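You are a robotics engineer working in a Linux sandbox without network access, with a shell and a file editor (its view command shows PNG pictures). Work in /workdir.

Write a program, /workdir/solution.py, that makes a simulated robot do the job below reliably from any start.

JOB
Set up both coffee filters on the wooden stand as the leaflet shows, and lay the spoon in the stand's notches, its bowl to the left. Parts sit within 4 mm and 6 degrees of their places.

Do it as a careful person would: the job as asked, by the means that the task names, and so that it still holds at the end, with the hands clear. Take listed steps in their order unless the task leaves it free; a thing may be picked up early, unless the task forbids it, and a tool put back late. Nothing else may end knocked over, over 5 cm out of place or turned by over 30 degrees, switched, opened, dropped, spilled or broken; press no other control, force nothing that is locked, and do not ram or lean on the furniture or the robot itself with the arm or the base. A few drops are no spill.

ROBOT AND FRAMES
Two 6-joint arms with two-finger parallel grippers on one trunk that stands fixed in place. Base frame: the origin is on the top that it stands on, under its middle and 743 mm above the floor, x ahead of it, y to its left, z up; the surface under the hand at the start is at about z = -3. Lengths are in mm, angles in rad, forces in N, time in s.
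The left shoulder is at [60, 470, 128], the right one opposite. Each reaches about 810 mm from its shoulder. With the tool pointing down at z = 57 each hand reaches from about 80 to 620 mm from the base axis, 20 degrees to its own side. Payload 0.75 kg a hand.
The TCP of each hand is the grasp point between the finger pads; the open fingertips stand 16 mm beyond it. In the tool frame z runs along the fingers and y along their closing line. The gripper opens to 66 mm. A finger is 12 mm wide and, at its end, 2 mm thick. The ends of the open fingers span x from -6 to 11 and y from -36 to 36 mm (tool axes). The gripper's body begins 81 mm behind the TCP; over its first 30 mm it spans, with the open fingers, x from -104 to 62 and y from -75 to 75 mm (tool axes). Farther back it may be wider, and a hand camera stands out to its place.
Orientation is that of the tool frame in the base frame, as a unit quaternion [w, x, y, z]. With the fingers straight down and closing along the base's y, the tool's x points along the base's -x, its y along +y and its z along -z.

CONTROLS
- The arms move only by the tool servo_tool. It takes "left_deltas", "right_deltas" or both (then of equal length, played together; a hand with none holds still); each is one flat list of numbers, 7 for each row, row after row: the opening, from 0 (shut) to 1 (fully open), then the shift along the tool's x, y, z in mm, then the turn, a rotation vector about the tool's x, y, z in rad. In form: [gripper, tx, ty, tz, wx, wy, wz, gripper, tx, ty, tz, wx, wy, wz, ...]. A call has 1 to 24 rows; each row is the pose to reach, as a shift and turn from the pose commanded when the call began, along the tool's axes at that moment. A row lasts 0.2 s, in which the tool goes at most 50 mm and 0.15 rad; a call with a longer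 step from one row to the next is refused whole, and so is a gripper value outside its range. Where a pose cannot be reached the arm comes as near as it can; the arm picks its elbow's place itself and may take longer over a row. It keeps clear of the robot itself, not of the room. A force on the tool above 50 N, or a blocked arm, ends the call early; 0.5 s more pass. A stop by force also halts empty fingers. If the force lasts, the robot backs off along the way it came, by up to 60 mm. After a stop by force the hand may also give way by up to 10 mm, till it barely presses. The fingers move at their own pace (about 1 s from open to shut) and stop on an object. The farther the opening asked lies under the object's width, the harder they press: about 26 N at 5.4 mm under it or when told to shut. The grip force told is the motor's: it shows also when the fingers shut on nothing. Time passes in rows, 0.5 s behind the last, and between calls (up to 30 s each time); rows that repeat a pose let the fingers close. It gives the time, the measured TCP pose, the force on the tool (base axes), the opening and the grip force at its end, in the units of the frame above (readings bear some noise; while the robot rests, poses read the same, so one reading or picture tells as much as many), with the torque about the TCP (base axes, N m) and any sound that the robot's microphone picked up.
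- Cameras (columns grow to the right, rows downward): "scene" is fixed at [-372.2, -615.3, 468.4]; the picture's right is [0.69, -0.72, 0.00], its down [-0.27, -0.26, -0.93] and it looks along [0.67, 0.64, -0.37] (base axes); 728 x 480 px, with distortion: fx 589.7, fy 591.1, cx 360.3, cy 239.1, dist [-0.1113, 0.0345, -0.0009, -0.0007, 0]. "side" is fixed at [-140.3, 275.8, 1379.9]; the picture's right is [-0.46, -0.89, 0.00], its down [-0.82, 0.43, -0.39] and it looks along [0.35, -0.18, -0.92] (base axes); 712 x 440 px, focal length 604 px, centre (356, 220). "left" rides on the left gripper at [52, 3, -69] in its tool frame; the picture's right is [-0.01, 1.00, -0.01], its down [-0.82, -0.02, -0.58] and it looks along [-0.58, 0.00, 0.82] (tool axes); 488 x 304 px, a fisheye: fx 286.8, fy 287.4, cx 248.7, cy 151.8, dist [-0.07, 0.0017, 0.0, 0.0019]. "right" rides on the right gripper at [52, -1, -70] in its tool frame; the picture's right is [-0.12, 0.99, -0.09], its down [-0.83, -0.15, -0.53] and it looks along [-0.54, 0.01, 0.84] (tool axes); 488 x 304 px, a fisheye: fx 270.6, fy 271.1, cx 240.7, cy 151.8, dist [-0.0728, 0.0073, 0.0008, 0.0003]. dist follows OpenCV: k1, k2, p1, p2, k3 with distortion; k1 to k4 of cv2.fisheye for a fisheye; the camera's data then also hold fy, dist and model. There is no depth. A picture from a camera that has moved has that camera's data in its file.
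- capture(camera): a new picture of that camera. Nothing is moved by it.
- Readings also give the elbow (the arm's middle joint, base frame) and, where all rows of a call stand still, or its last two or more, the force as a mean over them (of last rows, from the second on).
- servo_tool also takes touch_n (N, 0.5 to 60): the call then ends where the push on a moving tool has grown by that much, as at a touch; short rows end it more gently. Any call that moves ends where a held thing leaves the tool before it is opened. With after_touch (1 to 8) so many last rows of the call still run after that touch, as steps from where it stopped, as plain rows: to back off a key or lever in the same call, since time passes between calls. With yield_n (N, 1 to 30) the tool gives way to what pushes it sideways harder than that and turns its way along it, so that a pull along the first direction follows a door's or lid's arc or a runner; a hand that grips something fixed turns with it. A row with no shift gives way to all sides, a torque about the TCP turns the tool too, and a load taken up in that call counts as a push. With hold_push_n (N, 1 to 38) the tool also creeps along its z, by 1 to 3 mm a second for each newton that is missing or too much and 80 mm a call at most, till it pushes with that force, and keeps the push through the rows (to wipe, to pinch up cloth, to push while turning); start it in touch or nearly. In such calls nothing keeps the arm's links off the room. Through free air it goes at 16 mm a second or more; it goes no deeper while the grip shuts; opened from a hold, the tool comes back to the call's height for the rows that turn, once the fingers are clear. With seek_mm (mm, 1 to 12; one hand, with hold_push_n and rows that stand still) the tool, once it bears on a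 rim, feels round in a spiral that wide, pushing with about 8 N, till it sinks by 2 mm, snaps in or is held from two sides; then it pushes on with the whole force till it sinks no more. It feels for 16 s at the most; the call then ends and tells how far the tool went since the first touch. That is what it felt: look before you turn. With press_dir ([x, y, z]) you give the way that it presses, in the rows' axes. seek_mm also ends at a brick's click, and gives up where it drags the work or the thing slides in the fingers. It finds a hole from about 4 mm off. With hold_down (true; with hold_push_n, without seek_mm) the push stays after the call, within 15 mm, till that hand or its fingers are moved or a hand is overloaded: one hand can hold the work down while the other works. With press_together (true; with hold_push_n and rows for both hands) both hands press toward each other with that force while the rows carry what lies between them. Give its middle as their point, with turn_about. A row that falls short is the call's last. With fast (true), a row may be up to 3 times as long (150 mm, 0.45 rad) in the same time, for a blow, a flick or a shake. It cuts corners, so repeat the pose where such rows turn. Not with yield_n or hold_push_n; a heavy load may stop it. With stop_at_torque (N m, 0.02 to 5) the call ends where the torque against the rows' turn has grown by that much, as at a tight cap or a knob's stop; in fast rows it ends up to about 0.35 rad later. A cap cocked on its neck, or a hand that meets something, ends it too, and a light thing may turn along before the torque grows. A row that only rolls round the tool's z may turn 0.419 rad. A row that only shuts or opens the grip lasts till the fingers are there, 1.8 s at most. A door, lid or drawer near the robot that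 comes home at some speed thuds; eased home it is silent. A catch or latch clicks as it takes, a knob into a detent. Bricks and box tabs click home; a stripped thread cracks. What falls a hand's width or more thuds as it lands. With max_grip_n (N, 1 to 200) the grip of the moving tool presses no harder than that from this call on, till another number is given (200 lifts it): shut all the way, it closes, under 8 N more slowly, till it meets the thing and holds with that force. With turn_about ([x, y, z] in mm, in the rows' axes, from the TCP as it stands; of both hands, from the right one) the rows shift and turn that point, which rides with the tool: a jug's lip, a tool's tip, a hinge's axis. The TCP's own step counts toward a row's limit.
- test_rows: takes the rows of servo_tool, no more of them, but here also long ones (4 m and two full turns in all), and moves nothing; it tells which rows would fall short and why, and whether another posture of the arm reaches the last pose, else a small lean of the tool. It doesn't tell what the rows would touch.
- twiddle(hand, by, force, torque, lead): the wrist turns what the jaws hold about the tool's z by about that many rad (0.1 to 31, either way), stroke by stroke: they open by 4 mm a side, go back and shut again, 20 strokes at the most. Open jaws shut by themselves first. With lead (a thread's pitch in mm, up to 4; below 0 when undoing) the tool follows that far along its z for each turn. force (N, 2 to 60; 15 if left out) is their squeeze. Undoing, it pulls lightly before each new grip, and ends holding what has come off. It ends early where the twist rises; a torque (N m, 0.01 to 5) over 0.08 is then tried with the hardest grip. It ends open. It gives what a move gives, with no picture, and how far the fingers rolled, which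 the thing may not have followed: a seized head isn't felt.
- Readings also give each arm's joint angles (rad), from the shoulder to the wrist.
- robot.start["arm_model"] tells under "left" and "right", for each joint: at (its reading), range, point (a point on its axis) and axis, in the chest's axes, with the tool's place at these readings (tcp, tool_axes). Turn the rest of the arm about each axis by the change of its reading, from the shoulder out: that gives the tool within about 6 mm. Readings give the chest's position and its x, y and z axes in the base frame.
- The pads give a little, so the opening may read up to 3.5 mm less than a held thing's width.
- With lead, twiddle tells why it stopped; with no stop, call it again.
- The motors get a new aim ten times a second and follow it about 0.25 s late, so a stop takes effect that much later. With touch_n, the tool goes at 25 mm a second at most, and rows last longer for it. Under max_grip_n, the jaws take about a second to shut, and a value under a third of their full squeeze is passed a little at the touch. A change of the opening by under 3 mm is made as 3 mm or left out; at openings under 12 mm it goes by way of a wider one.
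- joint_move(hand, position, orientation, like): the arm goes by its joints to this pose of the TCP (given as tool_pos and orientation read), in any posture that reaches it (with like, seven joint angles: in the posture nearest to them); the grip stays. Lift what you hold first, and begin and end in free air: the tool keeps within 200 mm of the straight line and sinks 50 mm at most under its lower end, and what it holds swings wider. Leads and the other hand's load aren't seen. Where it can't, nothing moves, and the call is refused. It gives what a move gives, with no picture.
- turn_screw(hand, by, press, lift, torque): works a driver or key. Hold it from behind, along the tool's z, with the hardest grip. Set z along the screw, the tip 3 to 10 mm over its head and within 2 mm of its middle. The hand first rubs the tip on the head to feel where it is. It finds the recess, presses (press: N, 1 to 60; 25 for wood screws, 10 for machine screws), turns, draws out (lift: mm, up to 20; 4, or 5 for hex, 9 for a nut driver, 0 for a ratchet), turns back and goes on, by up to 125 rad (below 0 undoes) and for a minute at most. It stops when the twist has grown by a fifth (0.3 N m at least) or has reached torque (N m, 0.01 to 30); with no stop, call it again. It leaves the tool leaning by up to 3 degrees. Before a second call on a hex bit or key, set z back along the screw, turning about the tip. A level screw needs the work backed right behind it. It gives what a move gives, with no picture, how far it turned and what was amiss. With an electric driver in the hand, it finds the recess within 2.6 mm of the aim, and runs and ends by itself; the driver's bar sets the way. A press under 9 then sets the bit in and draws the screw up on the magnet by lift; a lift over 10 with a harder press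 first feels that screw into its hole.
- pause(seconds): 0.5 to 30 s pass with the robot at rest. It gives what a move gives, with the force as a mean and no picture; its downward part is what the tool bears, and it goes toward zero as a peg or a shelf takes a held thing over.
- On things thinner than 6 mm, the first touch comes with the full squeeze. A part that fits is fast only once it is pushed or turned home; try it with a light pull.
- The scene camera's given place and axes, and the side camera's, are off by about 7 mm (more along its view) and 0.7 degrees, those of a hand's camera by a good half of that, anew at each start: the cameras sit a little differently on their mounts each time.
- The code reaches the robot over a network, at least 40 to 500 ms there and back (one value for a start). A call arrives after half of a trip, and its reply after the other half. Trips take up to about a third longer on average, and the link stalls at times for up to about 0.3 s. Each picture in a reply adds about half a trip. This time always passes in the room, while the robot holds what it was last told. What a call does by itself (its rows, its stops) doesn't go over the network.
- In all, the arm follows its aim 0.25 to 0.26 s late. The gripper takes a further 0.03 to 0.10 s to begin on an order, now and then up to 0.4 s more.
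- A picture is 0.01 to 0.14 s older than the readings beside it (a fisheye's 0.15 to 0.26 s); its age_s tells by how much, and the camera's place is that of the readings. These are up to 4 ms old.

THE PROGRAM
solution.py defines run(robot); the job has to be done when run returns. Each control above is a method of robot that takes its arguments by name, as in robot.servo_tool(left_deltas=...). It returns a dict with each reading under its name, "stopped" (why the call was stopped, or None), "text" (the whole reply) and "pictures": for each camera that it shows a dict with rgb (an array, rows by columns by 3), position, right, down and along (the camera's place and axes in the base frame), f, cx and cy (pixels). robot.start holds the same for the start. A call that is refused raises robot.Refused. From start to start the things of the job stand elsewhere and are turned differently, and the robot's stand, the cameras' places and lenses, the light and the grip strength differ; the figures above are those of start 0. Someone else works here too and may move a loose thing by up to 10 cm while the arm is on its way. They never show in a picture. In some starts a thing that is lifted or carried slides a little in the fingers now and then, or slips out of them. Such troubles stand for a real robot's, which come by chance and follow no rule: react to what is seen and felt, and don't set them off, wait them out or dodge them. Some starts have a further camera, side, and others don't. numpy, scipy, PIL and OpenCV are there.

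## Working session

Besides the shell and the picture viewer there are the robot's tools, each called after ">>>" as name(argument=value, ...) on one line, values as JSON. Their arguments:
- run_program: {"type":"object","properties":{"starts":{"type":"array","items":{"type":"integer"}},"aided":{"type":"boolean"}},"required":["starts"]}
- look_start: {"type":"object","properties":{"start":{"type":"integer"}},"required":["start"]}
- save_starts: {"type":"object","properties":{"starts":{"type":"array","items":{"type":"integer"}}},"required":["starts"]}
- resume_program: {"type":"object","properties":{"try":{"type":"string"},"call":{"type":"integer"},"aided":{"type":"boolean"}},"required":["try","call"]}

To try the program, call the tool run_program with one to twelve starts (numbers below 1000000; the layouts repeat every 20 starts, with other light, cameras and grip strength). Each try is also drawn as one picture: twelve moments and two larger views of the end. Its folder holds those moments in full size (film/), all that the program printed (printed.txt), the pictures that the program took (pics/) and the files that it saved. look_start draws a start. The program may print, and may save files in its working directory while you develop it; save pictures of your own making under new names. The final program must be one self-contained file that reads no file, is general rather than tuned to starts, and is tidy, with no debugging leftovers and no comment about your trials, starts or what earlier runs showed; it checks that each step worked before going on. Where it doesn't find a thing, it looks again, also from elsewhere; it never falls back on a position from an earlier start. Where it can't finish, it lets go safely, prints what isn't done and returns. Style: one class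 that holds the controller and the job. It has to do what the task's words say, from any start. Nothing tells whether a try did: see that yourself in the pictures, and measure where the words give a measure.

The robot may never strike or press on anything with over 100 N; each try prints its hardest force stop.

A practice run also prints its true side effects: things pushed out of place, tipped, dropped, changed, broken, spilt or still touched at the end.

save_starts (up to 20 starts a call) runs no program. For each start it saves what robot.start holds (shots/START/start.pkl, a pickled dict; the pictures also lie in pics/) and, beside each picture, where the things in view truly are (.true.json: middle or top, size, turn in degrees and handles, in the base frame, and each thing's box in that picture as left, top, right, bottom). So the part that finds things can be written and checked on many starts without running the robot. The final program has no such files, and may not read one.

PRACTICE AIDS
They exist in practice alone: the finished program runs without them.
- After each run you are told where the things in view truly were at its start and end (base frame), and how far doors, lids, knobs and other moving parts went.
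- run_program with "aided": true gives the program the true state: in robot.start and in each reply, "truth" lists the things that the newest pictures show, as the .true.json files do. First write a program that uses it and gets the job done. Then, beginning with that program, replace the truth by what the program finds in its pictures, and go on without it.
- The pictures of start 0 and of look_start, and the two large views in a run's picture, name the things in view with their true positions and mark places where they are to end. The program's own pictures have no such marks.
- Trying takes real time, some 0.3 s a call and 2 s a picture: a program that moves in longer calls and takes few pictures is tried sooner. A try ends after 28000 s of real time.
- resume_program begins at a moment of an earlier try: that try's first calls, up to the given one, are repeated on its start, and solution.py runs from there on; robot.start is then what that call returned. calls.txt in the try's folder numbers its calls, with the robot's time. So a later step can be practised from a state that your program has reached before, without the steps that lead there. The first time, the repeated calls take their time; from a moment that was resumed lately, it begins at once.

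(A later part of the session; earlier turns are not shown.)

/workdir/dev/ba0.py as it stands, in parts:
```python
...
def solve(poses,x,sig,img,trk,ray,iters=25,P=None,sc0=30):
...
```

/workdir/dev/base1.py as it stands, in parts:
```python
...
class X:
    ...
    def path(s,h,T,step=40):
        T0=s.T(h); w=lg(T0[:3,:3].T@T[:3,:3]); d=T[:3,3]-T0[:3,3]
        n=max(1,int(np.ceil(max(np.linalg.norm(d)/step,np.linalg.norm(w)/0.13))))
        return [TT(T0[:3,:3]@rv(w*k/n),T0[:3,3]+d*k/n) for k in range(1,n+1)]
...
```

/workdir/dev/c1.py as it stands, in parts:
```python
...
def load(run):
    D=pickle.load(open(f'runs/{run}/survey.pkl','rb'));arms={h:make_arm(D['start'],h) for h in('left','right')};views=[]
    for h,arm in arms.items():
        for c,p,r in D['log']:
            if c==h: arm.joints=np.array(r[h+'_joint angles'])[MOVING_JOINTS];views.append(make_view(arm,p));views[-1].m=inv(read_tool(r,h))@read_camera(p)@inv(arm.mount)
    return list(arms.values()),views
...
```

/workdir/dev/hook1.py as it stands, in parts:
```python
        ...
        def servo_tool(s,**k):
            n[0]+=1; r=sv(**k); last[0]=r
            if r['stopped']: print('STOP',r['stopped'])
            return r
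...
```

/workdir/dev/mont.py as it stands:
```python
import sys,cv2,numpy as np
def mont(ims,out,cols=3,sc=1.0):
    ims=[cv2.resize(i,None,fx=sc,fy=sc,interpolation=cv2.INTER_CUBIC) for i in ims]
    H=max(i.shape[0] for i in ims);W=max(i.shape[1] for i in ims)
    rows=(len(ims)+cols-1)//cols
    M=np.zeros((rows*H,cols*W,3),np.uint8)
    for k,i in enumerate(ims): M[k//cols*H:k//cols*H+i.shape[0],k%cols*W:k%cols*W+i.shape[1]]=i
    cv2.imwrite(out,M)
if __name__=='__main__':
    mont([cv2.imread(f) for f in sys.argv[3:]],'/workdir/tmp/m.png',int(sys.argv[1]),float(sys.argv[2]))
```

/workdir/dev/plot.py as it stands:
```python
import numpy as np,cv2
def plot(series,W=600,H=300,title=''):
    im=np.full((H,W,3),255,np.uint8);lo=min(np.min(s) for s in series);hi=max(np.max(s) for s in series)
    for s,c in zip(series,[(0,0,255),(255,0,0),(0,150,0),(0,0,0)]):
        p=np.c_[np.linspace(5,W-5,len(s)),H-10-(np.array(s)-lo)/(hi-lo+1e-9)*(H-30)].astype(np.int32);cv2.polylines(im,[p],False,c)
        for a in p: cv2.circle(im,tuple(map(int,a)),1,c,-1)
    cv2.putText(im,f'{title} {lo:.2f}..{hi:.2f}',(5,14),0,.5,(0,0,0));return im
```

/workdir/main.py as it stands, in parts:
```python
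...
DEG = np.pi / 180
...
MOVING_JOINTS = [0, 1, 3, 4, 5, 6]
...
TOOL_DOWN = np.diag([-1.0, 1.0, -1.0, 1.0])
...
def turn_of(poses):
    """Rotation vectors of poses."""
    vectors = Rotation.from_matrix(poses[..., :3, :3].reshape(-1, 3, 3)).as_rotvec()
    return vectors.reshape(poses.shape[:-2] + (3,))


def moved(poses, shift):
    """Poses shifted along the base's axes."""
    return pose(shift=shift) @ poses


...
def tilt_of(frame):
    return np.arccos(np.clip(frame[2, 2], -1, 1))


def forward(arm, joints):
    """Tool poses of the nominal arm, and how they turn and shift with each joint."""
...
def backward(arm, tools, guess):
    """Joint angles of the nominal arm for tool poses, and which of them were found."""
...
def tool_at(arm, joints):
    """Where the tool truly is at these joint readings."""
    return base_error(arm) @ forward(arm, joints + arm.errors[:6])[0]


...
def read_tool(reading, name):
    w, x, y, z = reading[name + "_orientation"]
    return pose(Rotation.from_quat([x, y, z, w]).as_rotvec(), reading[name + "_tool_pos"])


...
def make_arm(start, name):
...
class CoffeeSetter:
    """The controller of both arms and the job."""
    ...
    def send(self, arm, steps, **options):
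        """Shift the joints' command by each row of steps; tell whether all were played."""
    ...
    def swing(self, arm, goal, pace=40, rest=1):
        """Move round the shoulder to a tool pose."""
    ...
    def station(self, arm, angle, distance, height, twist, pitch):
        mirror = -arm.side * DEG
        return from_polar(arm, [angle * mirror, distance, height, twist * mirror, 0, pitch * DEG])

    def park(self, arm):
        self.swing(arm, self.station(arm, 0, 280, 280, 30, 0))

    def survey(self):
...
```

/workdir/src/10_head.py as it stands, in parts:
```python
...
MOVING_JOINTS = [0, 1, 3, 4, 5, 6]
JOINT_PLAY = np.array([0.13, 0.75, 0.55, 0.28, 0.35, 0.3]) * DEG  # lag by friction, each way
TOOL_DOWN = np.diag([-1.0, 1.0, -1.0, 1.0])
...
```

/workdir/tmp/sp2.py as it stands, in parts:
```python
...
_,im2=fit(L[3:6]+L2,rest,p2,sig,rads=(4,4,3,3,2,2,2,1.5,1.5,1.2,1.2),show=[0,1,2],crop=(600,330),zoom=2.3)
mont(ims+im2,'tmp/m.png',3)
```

```bash
cd /workdir && cat > tmp/fr4.py <<'EOF'
import pickle,sys,numpy as np
np.set_printoptions(precision=5,suppress=True,linewidth=220)
L=pickle.load(open(f'runs/012_start2/fr.pkl','rb'))[:32]
E=np.array([((l[3]+l[2])/2-l[1])*100 for l in L]);E[::2]-=E[::2].mean(0);E[1::2]-=E[1::2].mean(0);print(E.T.round().astype(int))
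print([np.corrcoef(E[1:,j],E[:-1,j])[0,1].round(2).item() for j in range(6)]);print(np.corrcoef(E.T).round(1))
D=pickle.load(open('runs/009_start0/survey.pkl','rb'));c,p,r=D['log'][3];print(p['right'],p['position'],p['dist']);print(r['text'])
EOF
python3 tmp/fr4.py
```

```text
[[  9   1   8  17  16  16  16   7   4   8  16  -4 -14  -3   7  -5 -14   8  -3  -2 -17  -8 -12  -7  -3  -8  10  -3  -4  -4 -18 -12]
 [ 26 -14 -23 -25 -22   8  15  14   0  11  13   8  11  26  -6 -21   2 -13  -3  18  -7   8  -2   9  -5  15  16   1  -3 -17 -10 -26]
 [-65  29  42  19 -17 -23 -11 -19  16   7 -10   6 -18 -25  27   1 -12   4  -5 -24  22   0   0  -8  20 -15  -6  -2 -13  15  30  35]
 [  1   4   3  -9  -6   1   6 -12   5 -13 -20  -4 -12  11 -14 -14   8  -2 -21  19  28   5   6  11  19   9 -17 -10   5   5   8   1]
 [ 67 -11 -35 -21  65  29  -1  -1 -11 -35   1  -1  -3  11 -38  13  21  16   1   7 -14  -4 -16   0 -20  18  -3 -12  26   3 -39 -13]
 [  3  -4  -1  13  16  14  19  21  18  25  12 -18 -33 -24   5  -7 -22   3   0   4 -23  -2  -3  -1  -2  -4  25   7   2   3 -15 -31]]
[0.54, 0.35, 0.05, 0.19, 0.05, 0.54]
[[ 1.   0.1 -0.2 -0.4  0.2  0.8]
 [ 0.1  1.  -0.7  0.   0.2  0.1]
 [-0.2 -0.7  1.   0.1 -0.8 -0.2]
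 [-0.4  0.   0.1  1.   0.  -0.4]
 [ 0.2  0.2 -0.8  0.   1.   0.1]
 [ 0.8  0.1 -0.2 -0.4  0.1  1. ]]
[0.5144 0.8575 0.0021] [138.2 305.2 361.1] [-0.07    0.0017  0.      0.0019]
clock: 23.1
left_tool_pos: [168.4, 285.5, 282.8]
left_orientation: [-0.097, 0.259, 0.961, 0.024]
left_ft_force: [3.0, -6.2, 2.5]
left_mean force: [3.42, -6.42, 2.59]
left_moment: [-0.4, -0.13, 0.02]
left_gripper_width: 66.0
left_grip_force: 0.0
left_joint angles: [0.956, -0.351, 0.0, 1.759, 0.094, 1.911, 0.454]
left_elbow: [33.0, 508.0, 430.1]
right_tool_pos: [338.1, -469.8, 278.3]
right_orientation: [-0.001, -0.261, 0.965, 0.009]
right_ft_force: [7.7, -0.2, 2.0]
right_mean force: [7.63, 0.19, 1.39]
right_moment: [0.02, -0.39, 0.0]
right_gripper_width: 66.0
right_grip_force: 0.1
right_joint angles: [-0.01, -0.253, 0.0, 1.674, 0.016, 1.728, -0.536]
right_elbow: [42.9, -469.9, 433.1]
left joints allow a turn about the tool's z of: [3.491, -2.443]
chest position: [0.0, 0.0, 128.0]
chest axes: [[1.0, 0.0, 0.0], [0.0, 1.0, 0.0], [0.0, 0.0, 1.0]]
```

```bash
cd /workdir && cat > dev/hook4.py <<'EOF'

import pickle
def run(robot):
    c=CoffeeSetter(robot);arm=c.arms[1];c.park(c.arms[0]);log=[]
    g=c.station(arm,62,500,150,0,-20);c.swing(arm,moved(g,40*Z))
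    for ax in(1,0,2):
        c.swing(arm,g,pace=15,rest=3)
        for tag,n,d,kw in(('pre',2,4,{}),('1x.3',1,.3,{}),('1x.6',1,.6,{}),('1x.95',1,.95,{}),('1x2',1,2,{}),('10x.2',10,.2,{})):
            for k in range(1 if tag=='pre' else 12):
                rows=np.zeros((n+1,7));rows[:,0]=1;rows[:,1+ax]=np.minimum(np.arange(1,n+2),n)*d*(1 if ax==0 else -1)
                r=robot.servo_tool(right_deltas=rows.ravel().tolist(),**kw);log.append((ax,tag,read_tool(r,'right'),np.array(r['right_joint angles'])[MOVING_JOINTS]/DEG))
    pickle.dump(log,open('fr.pkl','wb'))
EOF
./mk dev/hook4.py
```

```text
(no output)
```

>>> run_program(starts=[2])

```text
start 2: the program ran to its end; ended at 263 s after 189 calls; force stops 0; side effects: none; picture: runs/013_start2/film.png
truly, at the start (base frame, mm): wooden coffee stand middle [404.0, 35.0, 19.0], turned -99.0 degrees; coffee glass middle [371.0, 246.0, 45.0], turned -41.0 degrees; filter plate middle [495.0, 383.0, 8.0], turned -68.0 degrees; filter cup middle [230.0, 274.0, 33.0], turned 26.0 degrees; coffee press disc middle [177.0, 368.0, 14.0], turned 125.0 degrees; filter lid middle [387.0, 381.0, 15.0], turned -106.0 degrees; coffee glass middle [180.0, -71.0, 35.0], turned 121.0 degrees; filter plate middle [393.0, -342.0, 7.0], turned 141.0 degrees; filter cup middle [295.0, -122.0, 36.0], turned -121.0 degrees; coffee press disc middle [214.0, -340.0, 14.0], turned 163.0 degrees; filter lid middle [166.0, -191.0, 10.0], turned 9.0 degrees; coffee spoon middle [280.0, 54.0, 25.0], turned 86.0 degrees; spoon rest middle [282.0, 83.0, 16.0], turned 86.0 degrees; white board middle [360.0, 41.0, 1.0], turned -94.0 degrees; coffee set leaflet middle [608.0, 10.0, 129.0], turned -94.0 degrees
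truly, at the end (base frame, mm): wooden coffee stand middle [404.0, 35.0, 19.0], turned -99.0 degrees; coffee glass middle [371.0, 246.0, 45.0], turned -41.0 degrees; filter plate middle [495.0, 383.0, 8.0], turned -68.0 degrees; filter cup middle [230.0, 274.0, 33.0], turned 26.0 degrees; coffee press disc middle [177.0, 368.0, 14.0], turned 125.0 degrees; filter lid middle [387.0, 381.0, 15.0], turned -106.0 degrees; coffee glass middle [180.0, -71.0, 35.0], turned 121.0 degrees; filter plate middle [393.0, -342.0, 7.0], turned 141.0 degrees; filter cup middle [295.0, -122.0, 36.0], turned -121.0 degrees; coffee press disc middle [214.0, -340.0, 14.0], turned 163.0 degrees; filter lid middle [166.0, -191.0, 10.0], turned 9.0 degrees; coffee spoon middle [280.0, 54.0, 25.0], turned 86.0 degrees; white board middle [360.0, 41.0, 1.0], turned -94.0 degrees; spoon rest middle [282.0, 83.0, 16.0], turned 86.0 degrees; coffee set leaflet middle [608.0, 10.0, 129.0], turned -94.0 degrees
```

```bash
cd /workdir && cat > tmp/fr5.py <<'EOF'
import sys;sys.path.insert(0,'dev')
from c1 import *
from plot import plot
L=pickle.load(open(f'runs/013_start2/fr.pkl','rb'));ims=[]
for ax in(1,0,2):
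    S=[l for l in L if l[0]==ax];D=inv(S[0][2])@np.array([l[2] for l in S]);P=D[:,:3,3].copy()
    P[1:,ax]-=np.cumsum([eval(l[1].replace('x','*')) for l in S[1:]])*(1 if ax==0 else -1);Q=np.array([l[3]-S[0][3] for l in S])
    ims+=[plot(P.T,620,280,f'axis {ax} pos err r=x b=y g=z'),plot(turn_of(D).T/DEG,620,280,'rot'),plot(np.diff(Q,axis=0).T[[0,3,5] if ax==1 else [1,2,4]],620,280,'dq')]
mont(ims,'tmp/m.png',3)
EOF
python3 tmp/fr5.py
```

```text
(no output)
```

View /workdir/tmp/m.png

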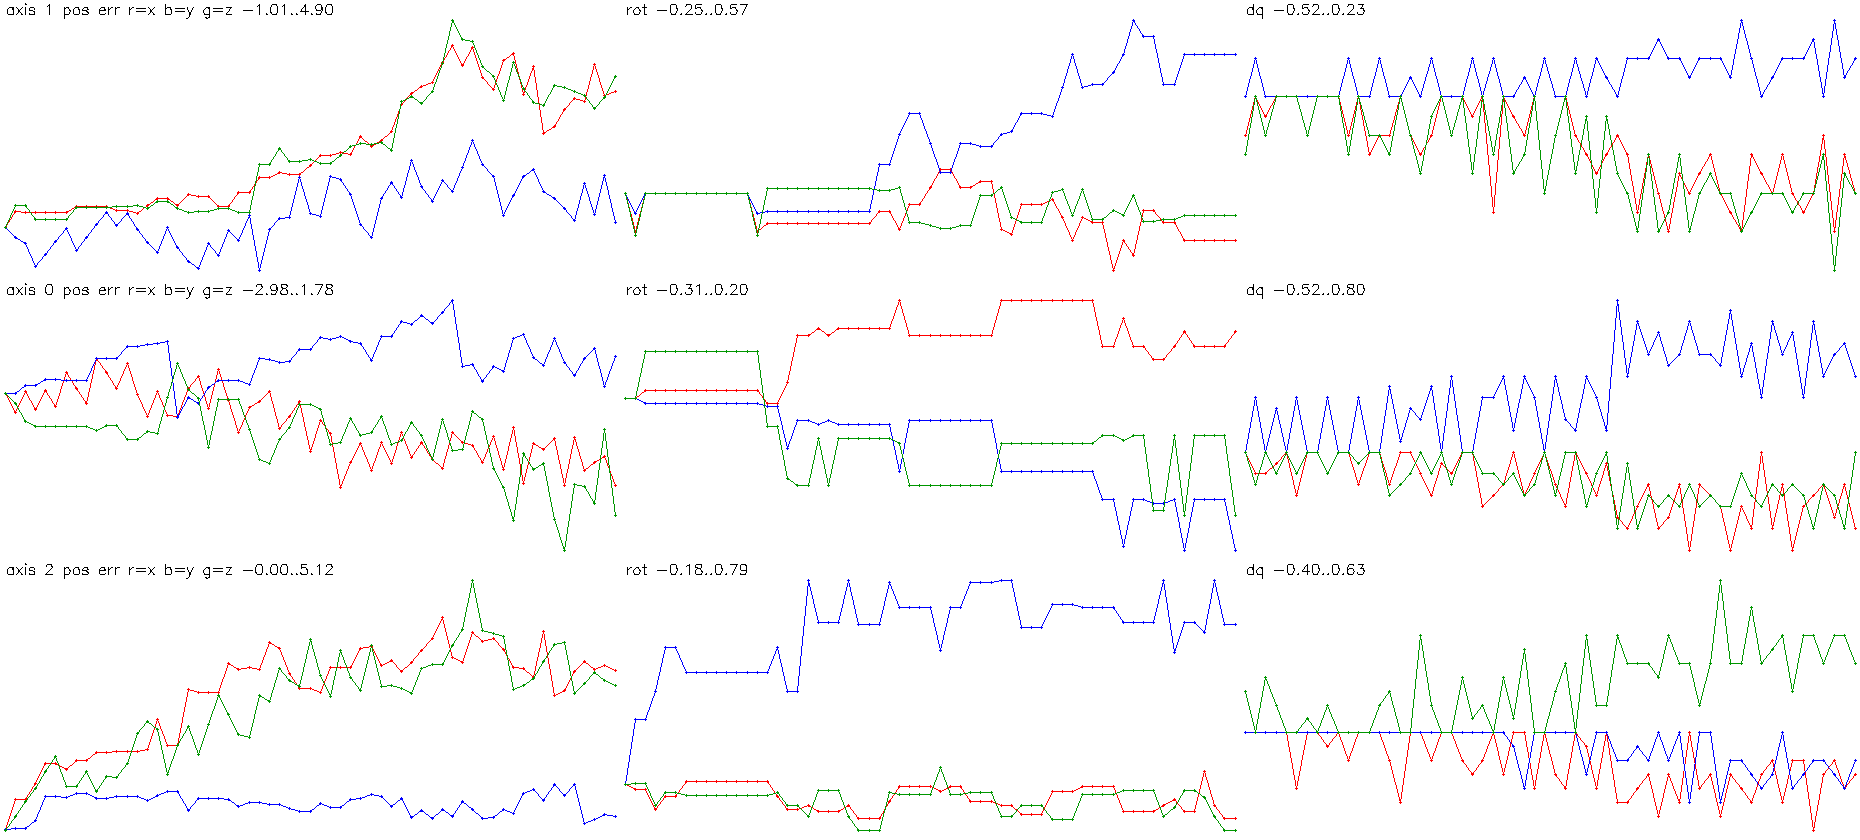

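```bash
cd /workdir
sed -i 's/JOINT_PLAY = np.array(\[0.13, 0.75, 0.55, 0.28, 0.35, 0.3\])/JOINT_PLAY = np.array([0.12, 0.75, 0.5, 0.17, 0.27, 0.3])/' src/10_head.py
cat > dev/hook5.py <<'EOF'

import pickle
def run(robot):
    c=CoffeeSetter(robot);log=[];c.park(c.arms[1]);rng=np.random.default_rng(1);pt=np.array([0,0,40.])
    def cart(arm,d):
        t=forward(arm,arm.joints)[0];s=d@t[:3,:3]
        r=robot.servo_tool(**{arm.name+'_deltas':[1,*s,0,0,0]*2});b=arm.joints
        dq=np.linalg.solve(forward(arm,b)[1],np.r_[0,0,0,d])
        arm.joints=backward(arm,read_tool(r,arm.name),b)[0];arm.lead=np.clip(arm.lead+dq-(arm.joints-b),-JOINT_PLAY,JOINT_PLAY)
    for arm in c.arms:
        for r,z,p in((560,130,-15),(450,70,0),(260,20,0),(600,90,-22)):
          for var in 'ABC':
            g=c.station(arm,rng.uniform(18,22),r,z+80,rng.uniform(-30,30),p)
            c.swing(arm,c.station(arm,10,350,220,0,0));c.swing(arm,moved(g,45*Z));c.swing(arm,moved(g,(22 if var=='A' else 15)*Z),pace=10,rest=2);tr=[]
            for k in range(50):
                tool=tool_at(arm,arm.joints);e=((g-tool)@np.r_[pt,1])[:3];h=-e[2];a=norm(e[:2]);tr.append(e)
                if h<.5: break
                floor=10 if a>.8 and h>8 else -.5
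                down=np.clip(h-floor,0,dict(A=2.5,B=2.5,C=.8)[var]);d=np.r_[.7*e[:2]*min(1,1.2/a),-down]
                if var=='A': cart(arm,d);continue
                J=forward(arm,arm.joints)[1][:,[0,1,4]];lev=J[3:]+np.cross(J[:3].T,tool[:3,:3]@pt).T
                st=np.zeros(6);st[[0,1,4]]=np.linalg.solve(lev,d)
                if k==0: st[[2,3,5]]=-arm.lead[[2,3,5]];st[1]+=.8*(JOINT_PLAY[1]-arm.lead[1])
                c.send(arm,np.tile(st,(2,1)))
            log.append((var,r,np.array(tr)))
        c.park(arm)
    pickle.dump(log,open('fr.pkl','wb'))
EOF
./mk dev/hook5.py
cat > tmp/fr6.py <<'EOF'
import sys;sys.path.insert(0,'dev')
from c1 import *
L=sum([pickle.load(open(f'runs/{r}/fr.pkl','rb')) for r in sys.argv[1:]],[])
for v in sorted({l[0] for l in L}):
    o=[]
    for var,r,t in L:
        if var==v:
            a=norm(t[:,:2],axis=1);h=-t[:,2];o.append(f"{len(t)}:{a[0]:.1f}>{np.interp(-6,-np.minimum.accumulate(h),a):.1f}>{a[h<8].max() if (h<8).any() else -1:.1f}/{h[-1]:.0f}")
    print(v,' '.join(o))
EOF
```

```text
(no output)
```

>>> run_program(starts=[2])

```text
start 2: the program ran to its end; ended at 560 s after 410 calls; force stops 1, the hardest at 50 N; side effects: none; picture: runs/014_start2/film.png
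truly, at the start (base frame, mm): wooden coffee stand middle [404.0, 35.0, 19.0], turned -99.0 degrees; coffee glass middle [371.0, 246.0, 45.0], turned -41.0 degrees; filter plate middle [495.0, 383.0, 8.0], turned -68.0 degrees; filter cup middle [230.0, 274.0, 33.0], turned 26.0 degrees; coffee press disc middle [177.0, 368.0, 14.0], turned 125.0 degrees; filter lid middle [387.0, 381.0, 15.0], turned -106.0 degrees; coffee glass middle [180.0, -71.0, 35.0], turned 121.0 degrees; filter plate middle [393.0, -342.0, 7.0], turned 141.0 degrees; filter cup middle [295.0, -122.0, 36.0], turned -121.0 degrees; coffee press disc middle [214.0, -340.0, 14.0], turned 163.0 degrees; filter lid middle [166.0, -191.0, 10.0], turned 9.0 degrees; coffee spoon middle [280.0, 54.0, 25.0], turned 86.0 degrees; spoon rest middle [282.0, 83.0, 16.0], turned 86.0 degrees; white board middle [360.0, 41.0, 1.0], turned -94.0 degrees; coffee set leaflet middle [608.0, 10.0, 129.0], turned -94.0 degrees
truly, at the end (base frame, mm): wooden coffee stand middle [404.0, 35.0, 19.0], turned -99.0 degrees; coffee glass middle [371.0, 246.0, 45.0], turned -41.0 degrees; filter plate middle [495.0, 383.0, 8.0], turned -68.0 degrees; filter cup middle [230.0, 274.0, 33.0], turned 26.0 degrees; coffee press disc middle [177.0, 368.0, 14.0], turned 125.0 degrees; filter lid middle [387.0, 381.0, 15.0], turned -106.0 degrees; coffee glass middle [180.0, -71.0, 35.0], turned 121.0 degrees; filter plate middle [393.0, -342.0, 7.0], turned 141.0 degrees; filter cup middle [295.0, -122.0, 36.0], turned -121.0 degrees; coffee press disc middle [214.0, -340.0, 14.0], turned 163.0 degrees; filter lid middle [166.0, -191.0, 10.0], turned 9.0 degrees; coffee spoon middle [280.0, 54.0, 25.0], turned 86.0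 degrees
truly, parts that move: light switch rocker turns from -7 (shut) to 7 (open) degrees: 7 at the start, 7 to 7 on the way, 7 at the end; red gift box left lid wing turns from 90 (shut) to 0 (open) degrees: 0 at the start, 0 to 0 on the way, 0 at the end; red gift box left inner wall turns from 90 (shut) to 0 (open) degrees: -0 at the start, -0 to -0 on the way, -0 at the end; red gift box left wall top turns from 90 (shut) to 0 (open) degrees: -0 at the start, -0 to -0 on the way, -0 at the end; red gift box left back ear turns from 90 (shut) to 0 (open) degrees: 0 at the start, 0 to 0 on the way, 0 at the end
```

```bash
cd /workdir && python3 tmp/fr6.py 014_start2
```

```text
A 4:1.0>2.6>2.6/-2 12:1.0>0.8>1.2/-0 9:0.7>0.4>0.6/-0 10:1.3>0.8>0.9/-2 4:1.9>2.3>2.3/-1 11:1.8>1.2>1.3/-0 12:1.5>0.7>0.8/-1 14:1.9>0.7>0.8/-0
B 6:1.7>0.6>0.9/-3 11:1.9>1.0>1.6/-1 9:2.5>0.3>1.0/-1 50:2.4>1.5>-1.0/10 6:1.4>1.4>2.3/-0 8:1.7>1.0>1.0/0 11:1.8>1.3>1.7/0 10:0.5>0.5>1.6/-3
C 24:2.8>1.8>2.0/-0 22:3.2>1.2>1.6/-1 21:1.8>0.8>1.6/0 13:1.3>0.5>1.6/-1 14:0.8>1.4>1.4/-0 34:1.6>0.4>0.7/-3 16:1.2>0.2>1.6/-1 22:0.6>1.0>1.0/-1
```

```bash
cd /workdir && grep -n -i -B2 -A1 "stop\|force" runs/014_start2/calls.txt | cut -c1-260 | head -12; grep -n -i "stop\|force" runs/009_start4/calls.txt | cut -c1-260; python3 - <<'EOF'
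import pickle,numpy as np
np.set_printoptions(precision=1,suppress=True,linewidth=220)
L=pickle.load(open('runs/014_start2/fr.pkl','rb'))
print(np.cumsum([len(l[2])+3 for l in L]))
for i in(0,3,9,12,15,21): print(L[i][0],L[i][1]);print(L[i][2].T)
EOF
```

```text
[  7  16  43  58  72  97 109 121 145 158 211 227 234 243 260 274 285 322 337 351 370 387 400 425]
A 560
[[ -0.2  -1.3  -1.4  -1. ]
 [  0.9   2.1   2.2   2.1]
 [-18.7 -11.6  -5.6   2.1]]
A 450
[[ -0.8  -0.2   0.3   0.7  -0.2  -0.4   0.3   0.3  -0.3   0.3  -1.   -0.1]
 [  0.4   0.8   0.5   0.4   1.    0.8   0.5   0.5   0.8   0.3   0.7   0.1]
 [-21.9 -18.8 -15.5 -12.6 -12.2 -11.1  -7.9  -6.8  -6.2  -3.5  -3.3   0.1]]
A 600
[[  0.9   0.3   0.1   0.2   0.6   0.2  -0.8  -0.6  -0.   -0.3]
 [  1.    1.3   1.4   1.4   0.5  -0.6  -0.5  -0.2  -0.3  -0.3]
 [-17.7 -15.6 -12.5 -10.   -9.2  -8.3  -7.4  -4.1  -0.6   1.6]]
A 560
[[ -0.2  -1.   -1.4  -0.8]
 [ -1.9  -2.3  -1.9  -2.1]
 [-19.  -14.3  -7.6   0.5]]
A 450
[[  0.3   0.9  -0.   -0.3  -0.1   0.2   0.2  -0.4  -1.3   0.6   0.3]
 [ -1.8  -1.7  -1.1  -1.2   0.2   0.4   0.6   0.4  -0.2   0.7   0.7]
 [-20.1 -17.4 -16.6 -14.6 -11.9  -9.4  -7.   -6.9  -5.8  -0.7   0.1]]
A 600
[[ -1.2  -0.4   0.2   0.2   0.9   0.6   0.6   0.6  -0.2  -0.3  -1.1  -0.8  -0.2   0.4]
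 [ -1.5  -1.1  -1.1  -1.1  -0.8   0.6   0.6   0.6   0.3   0.3  -0.3  -0.2  -0.1   0. ]
 [-17.1 -15.8 -12.2 -11.   -9.6  -9.5  -9.5  -9.4 -11.9 -12.1  -8.9  -6.9  -1.4   0.1]]
```

```bash
cd /workdir && sed -n 1,4p runs/014_start2/calls.txt | cut -c1-200; cat > dev/hook4.py <<'EOF'

def run(robot):
    c=CoffeeSetter(robot);arm=c.arms[0];c.park(c.arms[1]);np.set_printoptions(precision=1,suppress=True)
    c.swing(arm,c.station(arm,20,520,210,0,-15),rest=3)
    def rows(d,n): s=d@forward(arm,arm.joints)[0][:3,:3];return [v for k in range(1,n+1) for v in(1,*(k*s),0,0,0)]
    out=np.array([np.cos(20*DEG),-np.sin(20*DEG),0])
    print(robot.test_rows(left_deltas=rows(4*out,22))['text'][:400])
    for r in(530,545,560):
        c.swing(arm,c.station(arm,20,r,255,0,-15),rest=1);c.swing(arm,c.station(arm,20,r,232,0,-15),rest=2)
        for k in range(4):
            a=robot.servo_tool(left_deltas=rows(-2.5*Z,1)*2);print(r,a['left_tool_pos'][2],np.array(a['left_joint angles'])[[1,3,5]]/DEG,a['left_ft_force'],a['stopped'],[l for l in a['text'].split('\n') if not l.startswith(('left','right','chest','clock'))])
EOF
./mk dev/hook4.py
```

```text
1 4.6 s servo_tool
2 8.0 s servo_tool
3 12.6 s servo_tool
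4 14.1 s servo_tool
```

>>> run_program(starts=[2])

```text
start 2: the program ran to its end; ended at 33 s after 22 calls; force stops 0; side effects: none; picture: runs/015_start2/film.png
truly, at the start (base frame, mm): wooden coffee stand middle [404.0, 35.0, 19.0], turned -99.0 degrees; coffee glass middle [371.0, 246.0, 45.0], turned -41.0 degrees; filter plate middle [495.0, 383.0, 8.0], turned -68.0 degrees; filter cup middle [230.0, 274.0, 33.0], turned 26.0 degrees; coffee press disc middle [177.0, 368.0, 14.0], turned 125.0 degrees; filter lid middle [387.0, 381.0, 15.0], turned -106.0 degrees; coffee glass middle [180.0, -71.0, 35.0], turned 121.0 degrees; filter plate middle [393.0, -342.0, 7.0], turned 141.0 degrees; filter cup middle [295.0, -122.0, 36.0], turned -121.0 degrees; coffee press disc middle [214.0, -340.0, 14.0], turned 163.0 degrees; filter lid middle [166.0, -191.0, 10.0], turned 9.0 degrees; coffee spoon middle [280.0, 54.0, 25.0], turned 86.0 degrees; spoon rest middle [282.0, 83.0, 16.0], turned 86.0 degrees; white board middle [360.0, 41.0, 1.0], turned -94.0 degrees; coffee set leaflet middle [608.0, 10.0, 129.0], turned -94.0 degrees
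truly, at the end (base frame, mm): wooden coffee stand middle [404.0, 35.0, 19.0], turned -99.0 degrees; coffee glass middle [371.0, 246.0, 45.0], turned -41.0 degrees; filter plate middle [495.0, 383.0, 8.0], turned -68.0 degrees; filter cup middle [230.0, 274.0, 33.0], turned 26.0 degrees; coffee press disc middle [177.0, 368.0, 14.0], turned 125.0 degrees; filter lid middle [387.0, 381.0, 15.0], turned -106.0 degrees; coffee glass middle [180.0, -71.0, 35.0], turned 121.0 degrees; filter plate middle [393.0, -342.0, 7.0], turned 141.0 degrees; filter cup middle [295.0, -122.0, 36.0], turned -121.0 degrees; coffee press disc middle [214.0, -340.0, 14.0], turned 163.0 degrees; filter lid middle [166.0, -191.0, 10.0], turned 9.0 degrees; coffee spoon middle [280.0, 54.0, 25.0], turned 86.0 degrees; coffee set leaflet middle [608.0, 10.0, 129.0], turned -94.0 degrees; white board middle [360.0, 41.0, 1.0], turned -94.0 degrees; spoon rest middle [282.0, 83.0, 16.0], turned 86.0 degrees; light switch rocker middle [783.0, 531.0, 499.0], turned to 7.0 degrees (shut -7.0, open 7.0)
truly, parts that move: light switch rocker turns from -7 (shut) to 7 (open) degrees: 7 at the start, 7 to 7 on the way, 7 at the end
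left hand would fall short: row 18, 19, 20, 21, 22 (row 18: the arm is stretched; short by 4.0 mm and 0.0 rad; no clear posture reaches the last pose from here; it does with the tool turned by [0.209, -0.471, 0.105] rad about the base axes)
530 227.9 [25.5 55.3 84.3] [20.5, -7.4, 7.0] None []
530 223.4 [25.4 56.3 83.5] [22.5, -8.0, 7.3] None []
530 221.8 [25.3 56.8 83.1] [21.7, -7.9, 6.6] None []
530 219.2 [25.  57.8 82.4] [21.6, -7.8, 5.8] None []
545 226.9 [30.6 47.  87.8] [23.9, -8.6, 8.0] None []
545 224.1 [30.3 48.1 87.1] [25.4, -9.6, 7.6] None []
545 222.0 [30.  49.1 86.4] [24.5, -8.6, 7.8] None []
545 220.2 [29.9 49.6 86. ] [24.3, -8.5, 6.8] None []
560 225.3 [33.5 42.4 88.9] [-11.8, 3.8, -3.7] None []
560 223.7 [33.5 42.8 88.2] [4.2, -1.4, 5.1] None []
560 216.7 [33.5 44.1 87.3] [10.2, -4.5, 7.3] None []
560 211.9 [33.5 45.  86.6] [10.5, -4.8, 5.3] None []
```

```bash
cd /workdir
python3 - <<'EOF'
s=open('dev/hook5.py').read()
s=s[:s.index("    for arm in c.arms")]+'''    for arm in c.arms:
        for r,z,p in((570,130,-22),(450,70,0),(500,90,-10),(590,90,-30)):
          for var in 'DEF':
            g=c.station(arm,rng.uniform(18,22),r,z+80,rng.uniform(-30,30),p)
            c.swing(arm,c.station(arm,10,400,220,0,-10));c.swing(arm,moved(g,45*Z),pace=25);c.swing(arm,moved(g,25*Z),pace=10,rest=2);tr=[]
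            err=lambda:((g-tool_at(arm,arm.joints))@np.r_[pt,1])[:3]
            for k in range(30):
                e=err();h=-e[2];a=norm(e[:2]);tr.append(e)
                if abs(h-10)<2 and a<.65: break
                J=forward(arm,arm.joints)[1];d=np.r_[0,0,0,.7*e[:2]*min(1,1.2/a),-np.clip(h-10,-2.5,2.5)];st=np.linalg.solve(J,d)
                st[[1,2,4]]/=max(1,abs(J[5,2:]@st[2:])/2.5)
                if not c.send(arm,np.tile(st,(2,1))): print('stop')
            n=len(tr);J=forward(arm,arm.joints)[1];st=np.zeros(6);st[1]=-3/J[5,1];first=-arm.lead*(var!='E');first[1]=.7*(JOINT_PLAY[1]-arm.lead[1])
            if var=='F': c.send(arm,first+np.r_[1:5,4][:,None]*st);tr.append(err())
            else:
              for k in range(10):
                c.send(arm,np.tile(st+first*(k==0),(2,1)));tr.append(err())
                if tr[-1][2]>-1: break
            log.append((var,n,np.array(tr),arm.joints[2]/DEG))
        c.park(arm)
    pickle.dump(log,open('fr.pkl','wb'))
'''
open('dev/hook5.py','w').write(s)
EOF
./mk dev/hook5.py
cat > tmp/fr6.py <<'EOF'
import sys;sys.path.insert(0,'dev')
from c1 import *
L=sum([pickle.load(open(f'runs/{r}/fr.pkl','rb')) for r in sys.argv[1:]],[])
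for v in sorted({l[0] for l in L}):
    print(v,' | '.join(f"j{j:.0f} n{n} lo{-t[:n,2].max():.0f} "+' '.join(f'{a:.1f}' for a in norm(t[n-1:,:2]-t[n-1,:2],axis=1)[1:])+f' z{-t[-1,2]:.0f}' for var,n,t,j in L if var==v))
EOF
```

```text
(no output)
```

>>> run_program(starts=[3])

```text
start 3: the program crashed; ended at 25 s after 23 calls; force stops 0; side effects: none; picture: runs/016_start3/film.png
truly, at the start (base frame, mm): wooden coffee stand middle [380.0, -6.0, 13.0], turned -87.0 degrees; coffee glass middle [441.0, 177.0, 38.0], turned 32.0 degrees; filter plate middle [477.0, 298.0, 7.0], turned 113.0 degrees; filter cup middle [367.0, 169.0, 29.0], turned 25.0 degrees; coffee press disc middle [182.0, 331.0, 14.0], turned -86.0 degrees; filter lid middle [192.0, 102.0, 10.0], turned 8.0 degrees; coffee glass middle [206.0, -370.0, 33.0], turned 145.0 degrees; filter plate middle [428.0, -186.0, 10.0], turned 7.0 degrees; filter cup middle [264.0, -146.0, 29.0], turned 36.0 degrees; coffee press disc middle [329.0, -394.0, 7.0], turned -104.0 degrees; filter lid middle [198.0, -269.0, 8.0], turned 6.0 degrees; coffee spoon middle [257.0, -11.0, 19.0], turned 93.0 degrees; spoon rest middle [255.0, 18.0, 10.0], turned 93.0 degrees; white board middle [344.0, -6.0, -5.0], turned -87.0 degrees; coffee set leaflet middle [608.0, 17.0, 123.0], turned -85.0 degrees
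truly, at the end (base frame, mm): wooden coffee stand middle [380.0, -6.0, 13.0], turned -87.0 degrees; coffee glass middle [441.0, 177.0, 38.0], turned 32.0 degrees; filter plate middle [477.0, 298.0, 7.0], turned 113.0 degrees; filter cup middle [367.0, 169.0, 29.0], turned 25.0 degrees; coffee press disc middle [182.0, 331.0, 14.0], turned -86.0 degrees; filter lid middle [192.0, 102.0, 10.0], turned 8.0 degrees; coffee glass middle [206.0, -370.0, 33.0], turned 145.0 degrees; filter plate middle [428.0, -186.0, 10.0], turned 7.0 degrees; filter cup middle [264.0, -146.0, 29.0], turned 36.0 degrees; coffee press disc middle [329.0, -394.0, 7.0], turned -104.0 degrees; filter lid middle [198.0, -269.0, 8.0], turned 6.0 degrees; coffee spoon middle [257.0, -11.0, 19.0], turned 93.0 degrees; spoon rest middle [255.0, 18.0, 10.0], turned 93.0 degrees; white board middle [344.0, -6.0, -5.0], turned -87.0 degrees; coffee set leaflet middle [608.0, 17.0, 123.0], turned -85.0 degrees
Traceback (most recent call last):
  File "solution.py", line 804, in run
    if not c.send(arm,np.tile(st,(2,1))): print('stop')
           ~~~~~~^^^^^^^^^^^^^^^^^^^^^^^
  File "solution.py", line 693, in send
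    reply = self.robot.servo_tool(**{arm.name + "_deltas": rows.ravel().tolist()}, **options)
Refused: row 1 steps farther than a row can; nothing moved
```

```bash
cd /workdir && python3 tmp/fr6.py 016_start3
```

```text
Traceback (most recent call last):
  File "/workdir/tmp/fr6.py", line 3, in <module>
    L=sum([pickle.load(open(f'runs/{r}/fr.pkl','rb')) for r in sys.argv[1:]],[])
                       ~~~~^^^^^^^^^^^^^^^^^^^^^^^^^
FileNotFoundError: [Errno 2] No such file or directory: 'runs/016_start3/fr.pkl'
```

```bash
cd /workdir && python3 - <<'EOF'
import sys;sys.path.insert(0,'dev')
from c1 import *
Q={'left':[],'right':[]}
for s in range(40):
    st=pickle.load(open(f'shots/{s}/start.pkl','rb'))
    for h in Q: Q[h].append(np.r_[st[h+'_tool_pos'],np.array(st[h+'_joint angles'])[MOVING_JOINTS]/DEG,tilt_of(read_tool(st,h)@TOOL_DOWN)/DEG])
for h in Q: q=np.array(Q[h]);print(h,q.min(0).round(),q.max(0).round(),q[3].round(),sep='\n ')
print(np.sort(np.array(Q['left'])[:,1]-np.array(Q['right'])[:,1])[:5])
a=make_arm(st,'right');print(np.array(st['arm_model']['right']['range'])/DEG,a.points,a.at/DEG)
for j3 in (12,30,40,45,50,55,60,70,120,150):
    t=forward(a,np.array([0,.3,j3*DEG,0,1.4,0]))[0];print(j3,norm(t[:3,3]-200*t[:3,2]-a.points[1]).round(),end=' | ')
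EOF
sed -i 's/    for arm in c.arms:/    for arm in c.arms:\n        w=joints_for(arm,c.station(arm,20,350,280,0,0))[0];c.follow(arm,np.linspace(arm.joints,w,30)[1:])/; s/(570,130,-22)/(565,110,-22)/' dev/hook5.py; ./mk dev/hook5.py
```

```text
left
 [282.  -8. 211.  39.   2.  22.  -0.  89.  39.   1.]
 [359. 237. 305.  65.  45.  89.   0. 113.  64.   1.]
 [288.  -8. 211.  65.  45.  22.   0. 113.  64.   1.]
right
 [ 272. -470.  207.    0.   -8.   49.   -0.   86.    0.    1.]
 [399. -45. 315.  62.  29.  99.   0. 107.  62.   1.]
 [ 399. -425.  249.    7.   -3.   89.    0.   94.    7.    1.]
[221.9 223.1 229.2 233.  235.5]
[[-175.  175.]
 [-104.   70.]
 [   0.    0.]
 [   2.  178.]
 [-175.  175.]
 [-105.  126.]
 [-175.  175.]] [[  60.1 -469.9   80.1]
 [  60.1 -469.9  128.1]
 [ 140.3 -369.4  405.7]
 [ 264.3 -214.   426.4]
 [ 326.4 -136.2  436.8]
 [ 325.3 -137.5  332.1]] [51.41 13.62 70.42  0.05 96.89 51.15]
12 606.0 | 30 598.0 | 40 587.0 | 45 580.0 | 50 571.0 | 55 562.0 | 60 552.0 | 70 528.0 | 120 353.0 | 150 214.0 | 
```

>>> run_program(starts=[3])

```text
start 3: the program ran to its end; ended at 506 s after 358 calls; force stops 0; side effects: none; picture: runs/017_start3/film.png
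truly, at the start (base frame, mm): wooden coffee stand middle [380.0, -6.0, 13.0], turned -87.0 degrees; coffee glass middle [441.0, 177.0, 38.0], turned 32.0 degrees; filter plate middle [477.0, 298.0, 7.0], turned 113.0 degrees; filter cup middle [367.0, 169.0, 29.0], turned 25.0 degrees; coffee press disc middle [182.0, 331.0, 14.0], turned -86.0 degrees; filter lid middle [192.0, 102.0, 10.0], turned 8.0 degrees; coffee glass middle [206.0, -370.0, 33.0], turned 145.0 degrees; filter plate middle [428.0, -186.0, 10.0], turned 7.0 degrees; filter cup middle [264.0, -146.0, 29.0], turned 36.0 degrees; coffee press disc middle [329.0, -394.0, 7.0], turned -104.0 degrees; filter lid middle [198.0, -269.0, 8.0], turned 6.0 degrees; coffee spoon middle [257.0, -11.0, 19.0], turned 93.0 degrees; spoon rest middle [255.0, 18.0, 10.0], turned 93.0 degrees; white board middle [344.0, -6.0, -5.0], turned -87.0 degrees; coffee set leaflet middle [608.0, 17.0, 123.0], turned -85.0 degrees
truly, at the end (base frame, mm): wooden coffee stand middle [380.0, -6.0, 13.0], turned -87.0 degrees; coffee glass middle [441.0, 177.0, 38.0], turned 32.0 degrees; filter plate middle [477.0, 298.0, 7.0], turned 113.0 degrees; filter cup middle [367.0, 169.0, 29.0], turned 25.0 degrees; coffee press disc middle [182.0, 331.0, 14.0], turned -86.0 degrees; filter lid middle [192.0, 102.0, 10.0], turned 8.0 degrees; coffee glass middle [206.0, -370.0, 33.0], turned 145.0 degrees; filter plate middle [428.0, -186.0, 10.0], turned 7.0 degrees; filter cup middle [264.0, -146.0, 29.0], turned 36.0 degrees; coffee press disc middle [329.0, -394.0, 7.0], turned -104.0 degrees; filter lid middle [198.0, -269.0, 8.0], turned 6.0 degrees; coffee spoon middle [257.0, -11.0, 19.0], turned 93.0 degrees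; light switch rocker middle [704.0, 531.0, 493.0], turned to 7.0 degrees (shut -7.0, open 7.0)
truly, parts that move: light switch rocker turns from -7 (shut) to 7 (open) degrees: 7 at the start, 7 to 7 on the way, 7 at the end
```

```bash
cd /workdir && python3 tmp/fr6.py 017_start3
```

```text
D j55 n6 lo11 0.4 0.3 0.3 1.1 1.4 0.8 z-3 | j78 n8 lo11 0.7 0.4 0.5 0.5 z-0 | j70 n7 lo11 0.5 0.9 1.0 0.3 0.7 z-1 | j65 n12 lo9 0.8 1.2 1.6 z-1 | j57 n8 lo11 0.4 0.5 0.5 0.5 0.2 0.7 z-3 | j79 n9 lo10 1.0 0.8 1.0 0.7 z-3 | j70 n10 lo10 1.1 0.8 0.5 0.1 1.0 z-4 | j65 n17 lo9 1.0 1.2 1.1 1.9 z0
E j54 n9 lo10 2.0 1.2 1.3 1.2 2.0 2.0 2.4 z-2 | j78 n7 lo11 0.7 0.8 1.2 1.1 z-1 | j70 n18 lo7 0.2 0.6 0.3 0.2 z-0 | j64 n12 lo9 0.5 0.6 0.8 1.8 z-1 | j59 n7 lo11 0.0 0.4 0.6 0.6 0.4 0.4 z-0 | j79 n8 lo10 1.7 1.9 z0 | j69 n7 lo12 0.9 1.8 1.2 0.9 0.8 z-1 | j66 n8 lo9 0.2 0.8 1.3 1.8 z-2
F j59 n8 lo10 0.8 z2 | j77 n11 lo9 0.4 z-2 | j69 n6 lo12 0.9 z1 | j60 n7 lo12 0.1 z7 | j54 n8 lo12 0.4 z8 | j78 n7 lo12 0.3 z3 | j69 n7 lo11 1.2 z-1 | j64 n15 lo4 0.7 z2
```

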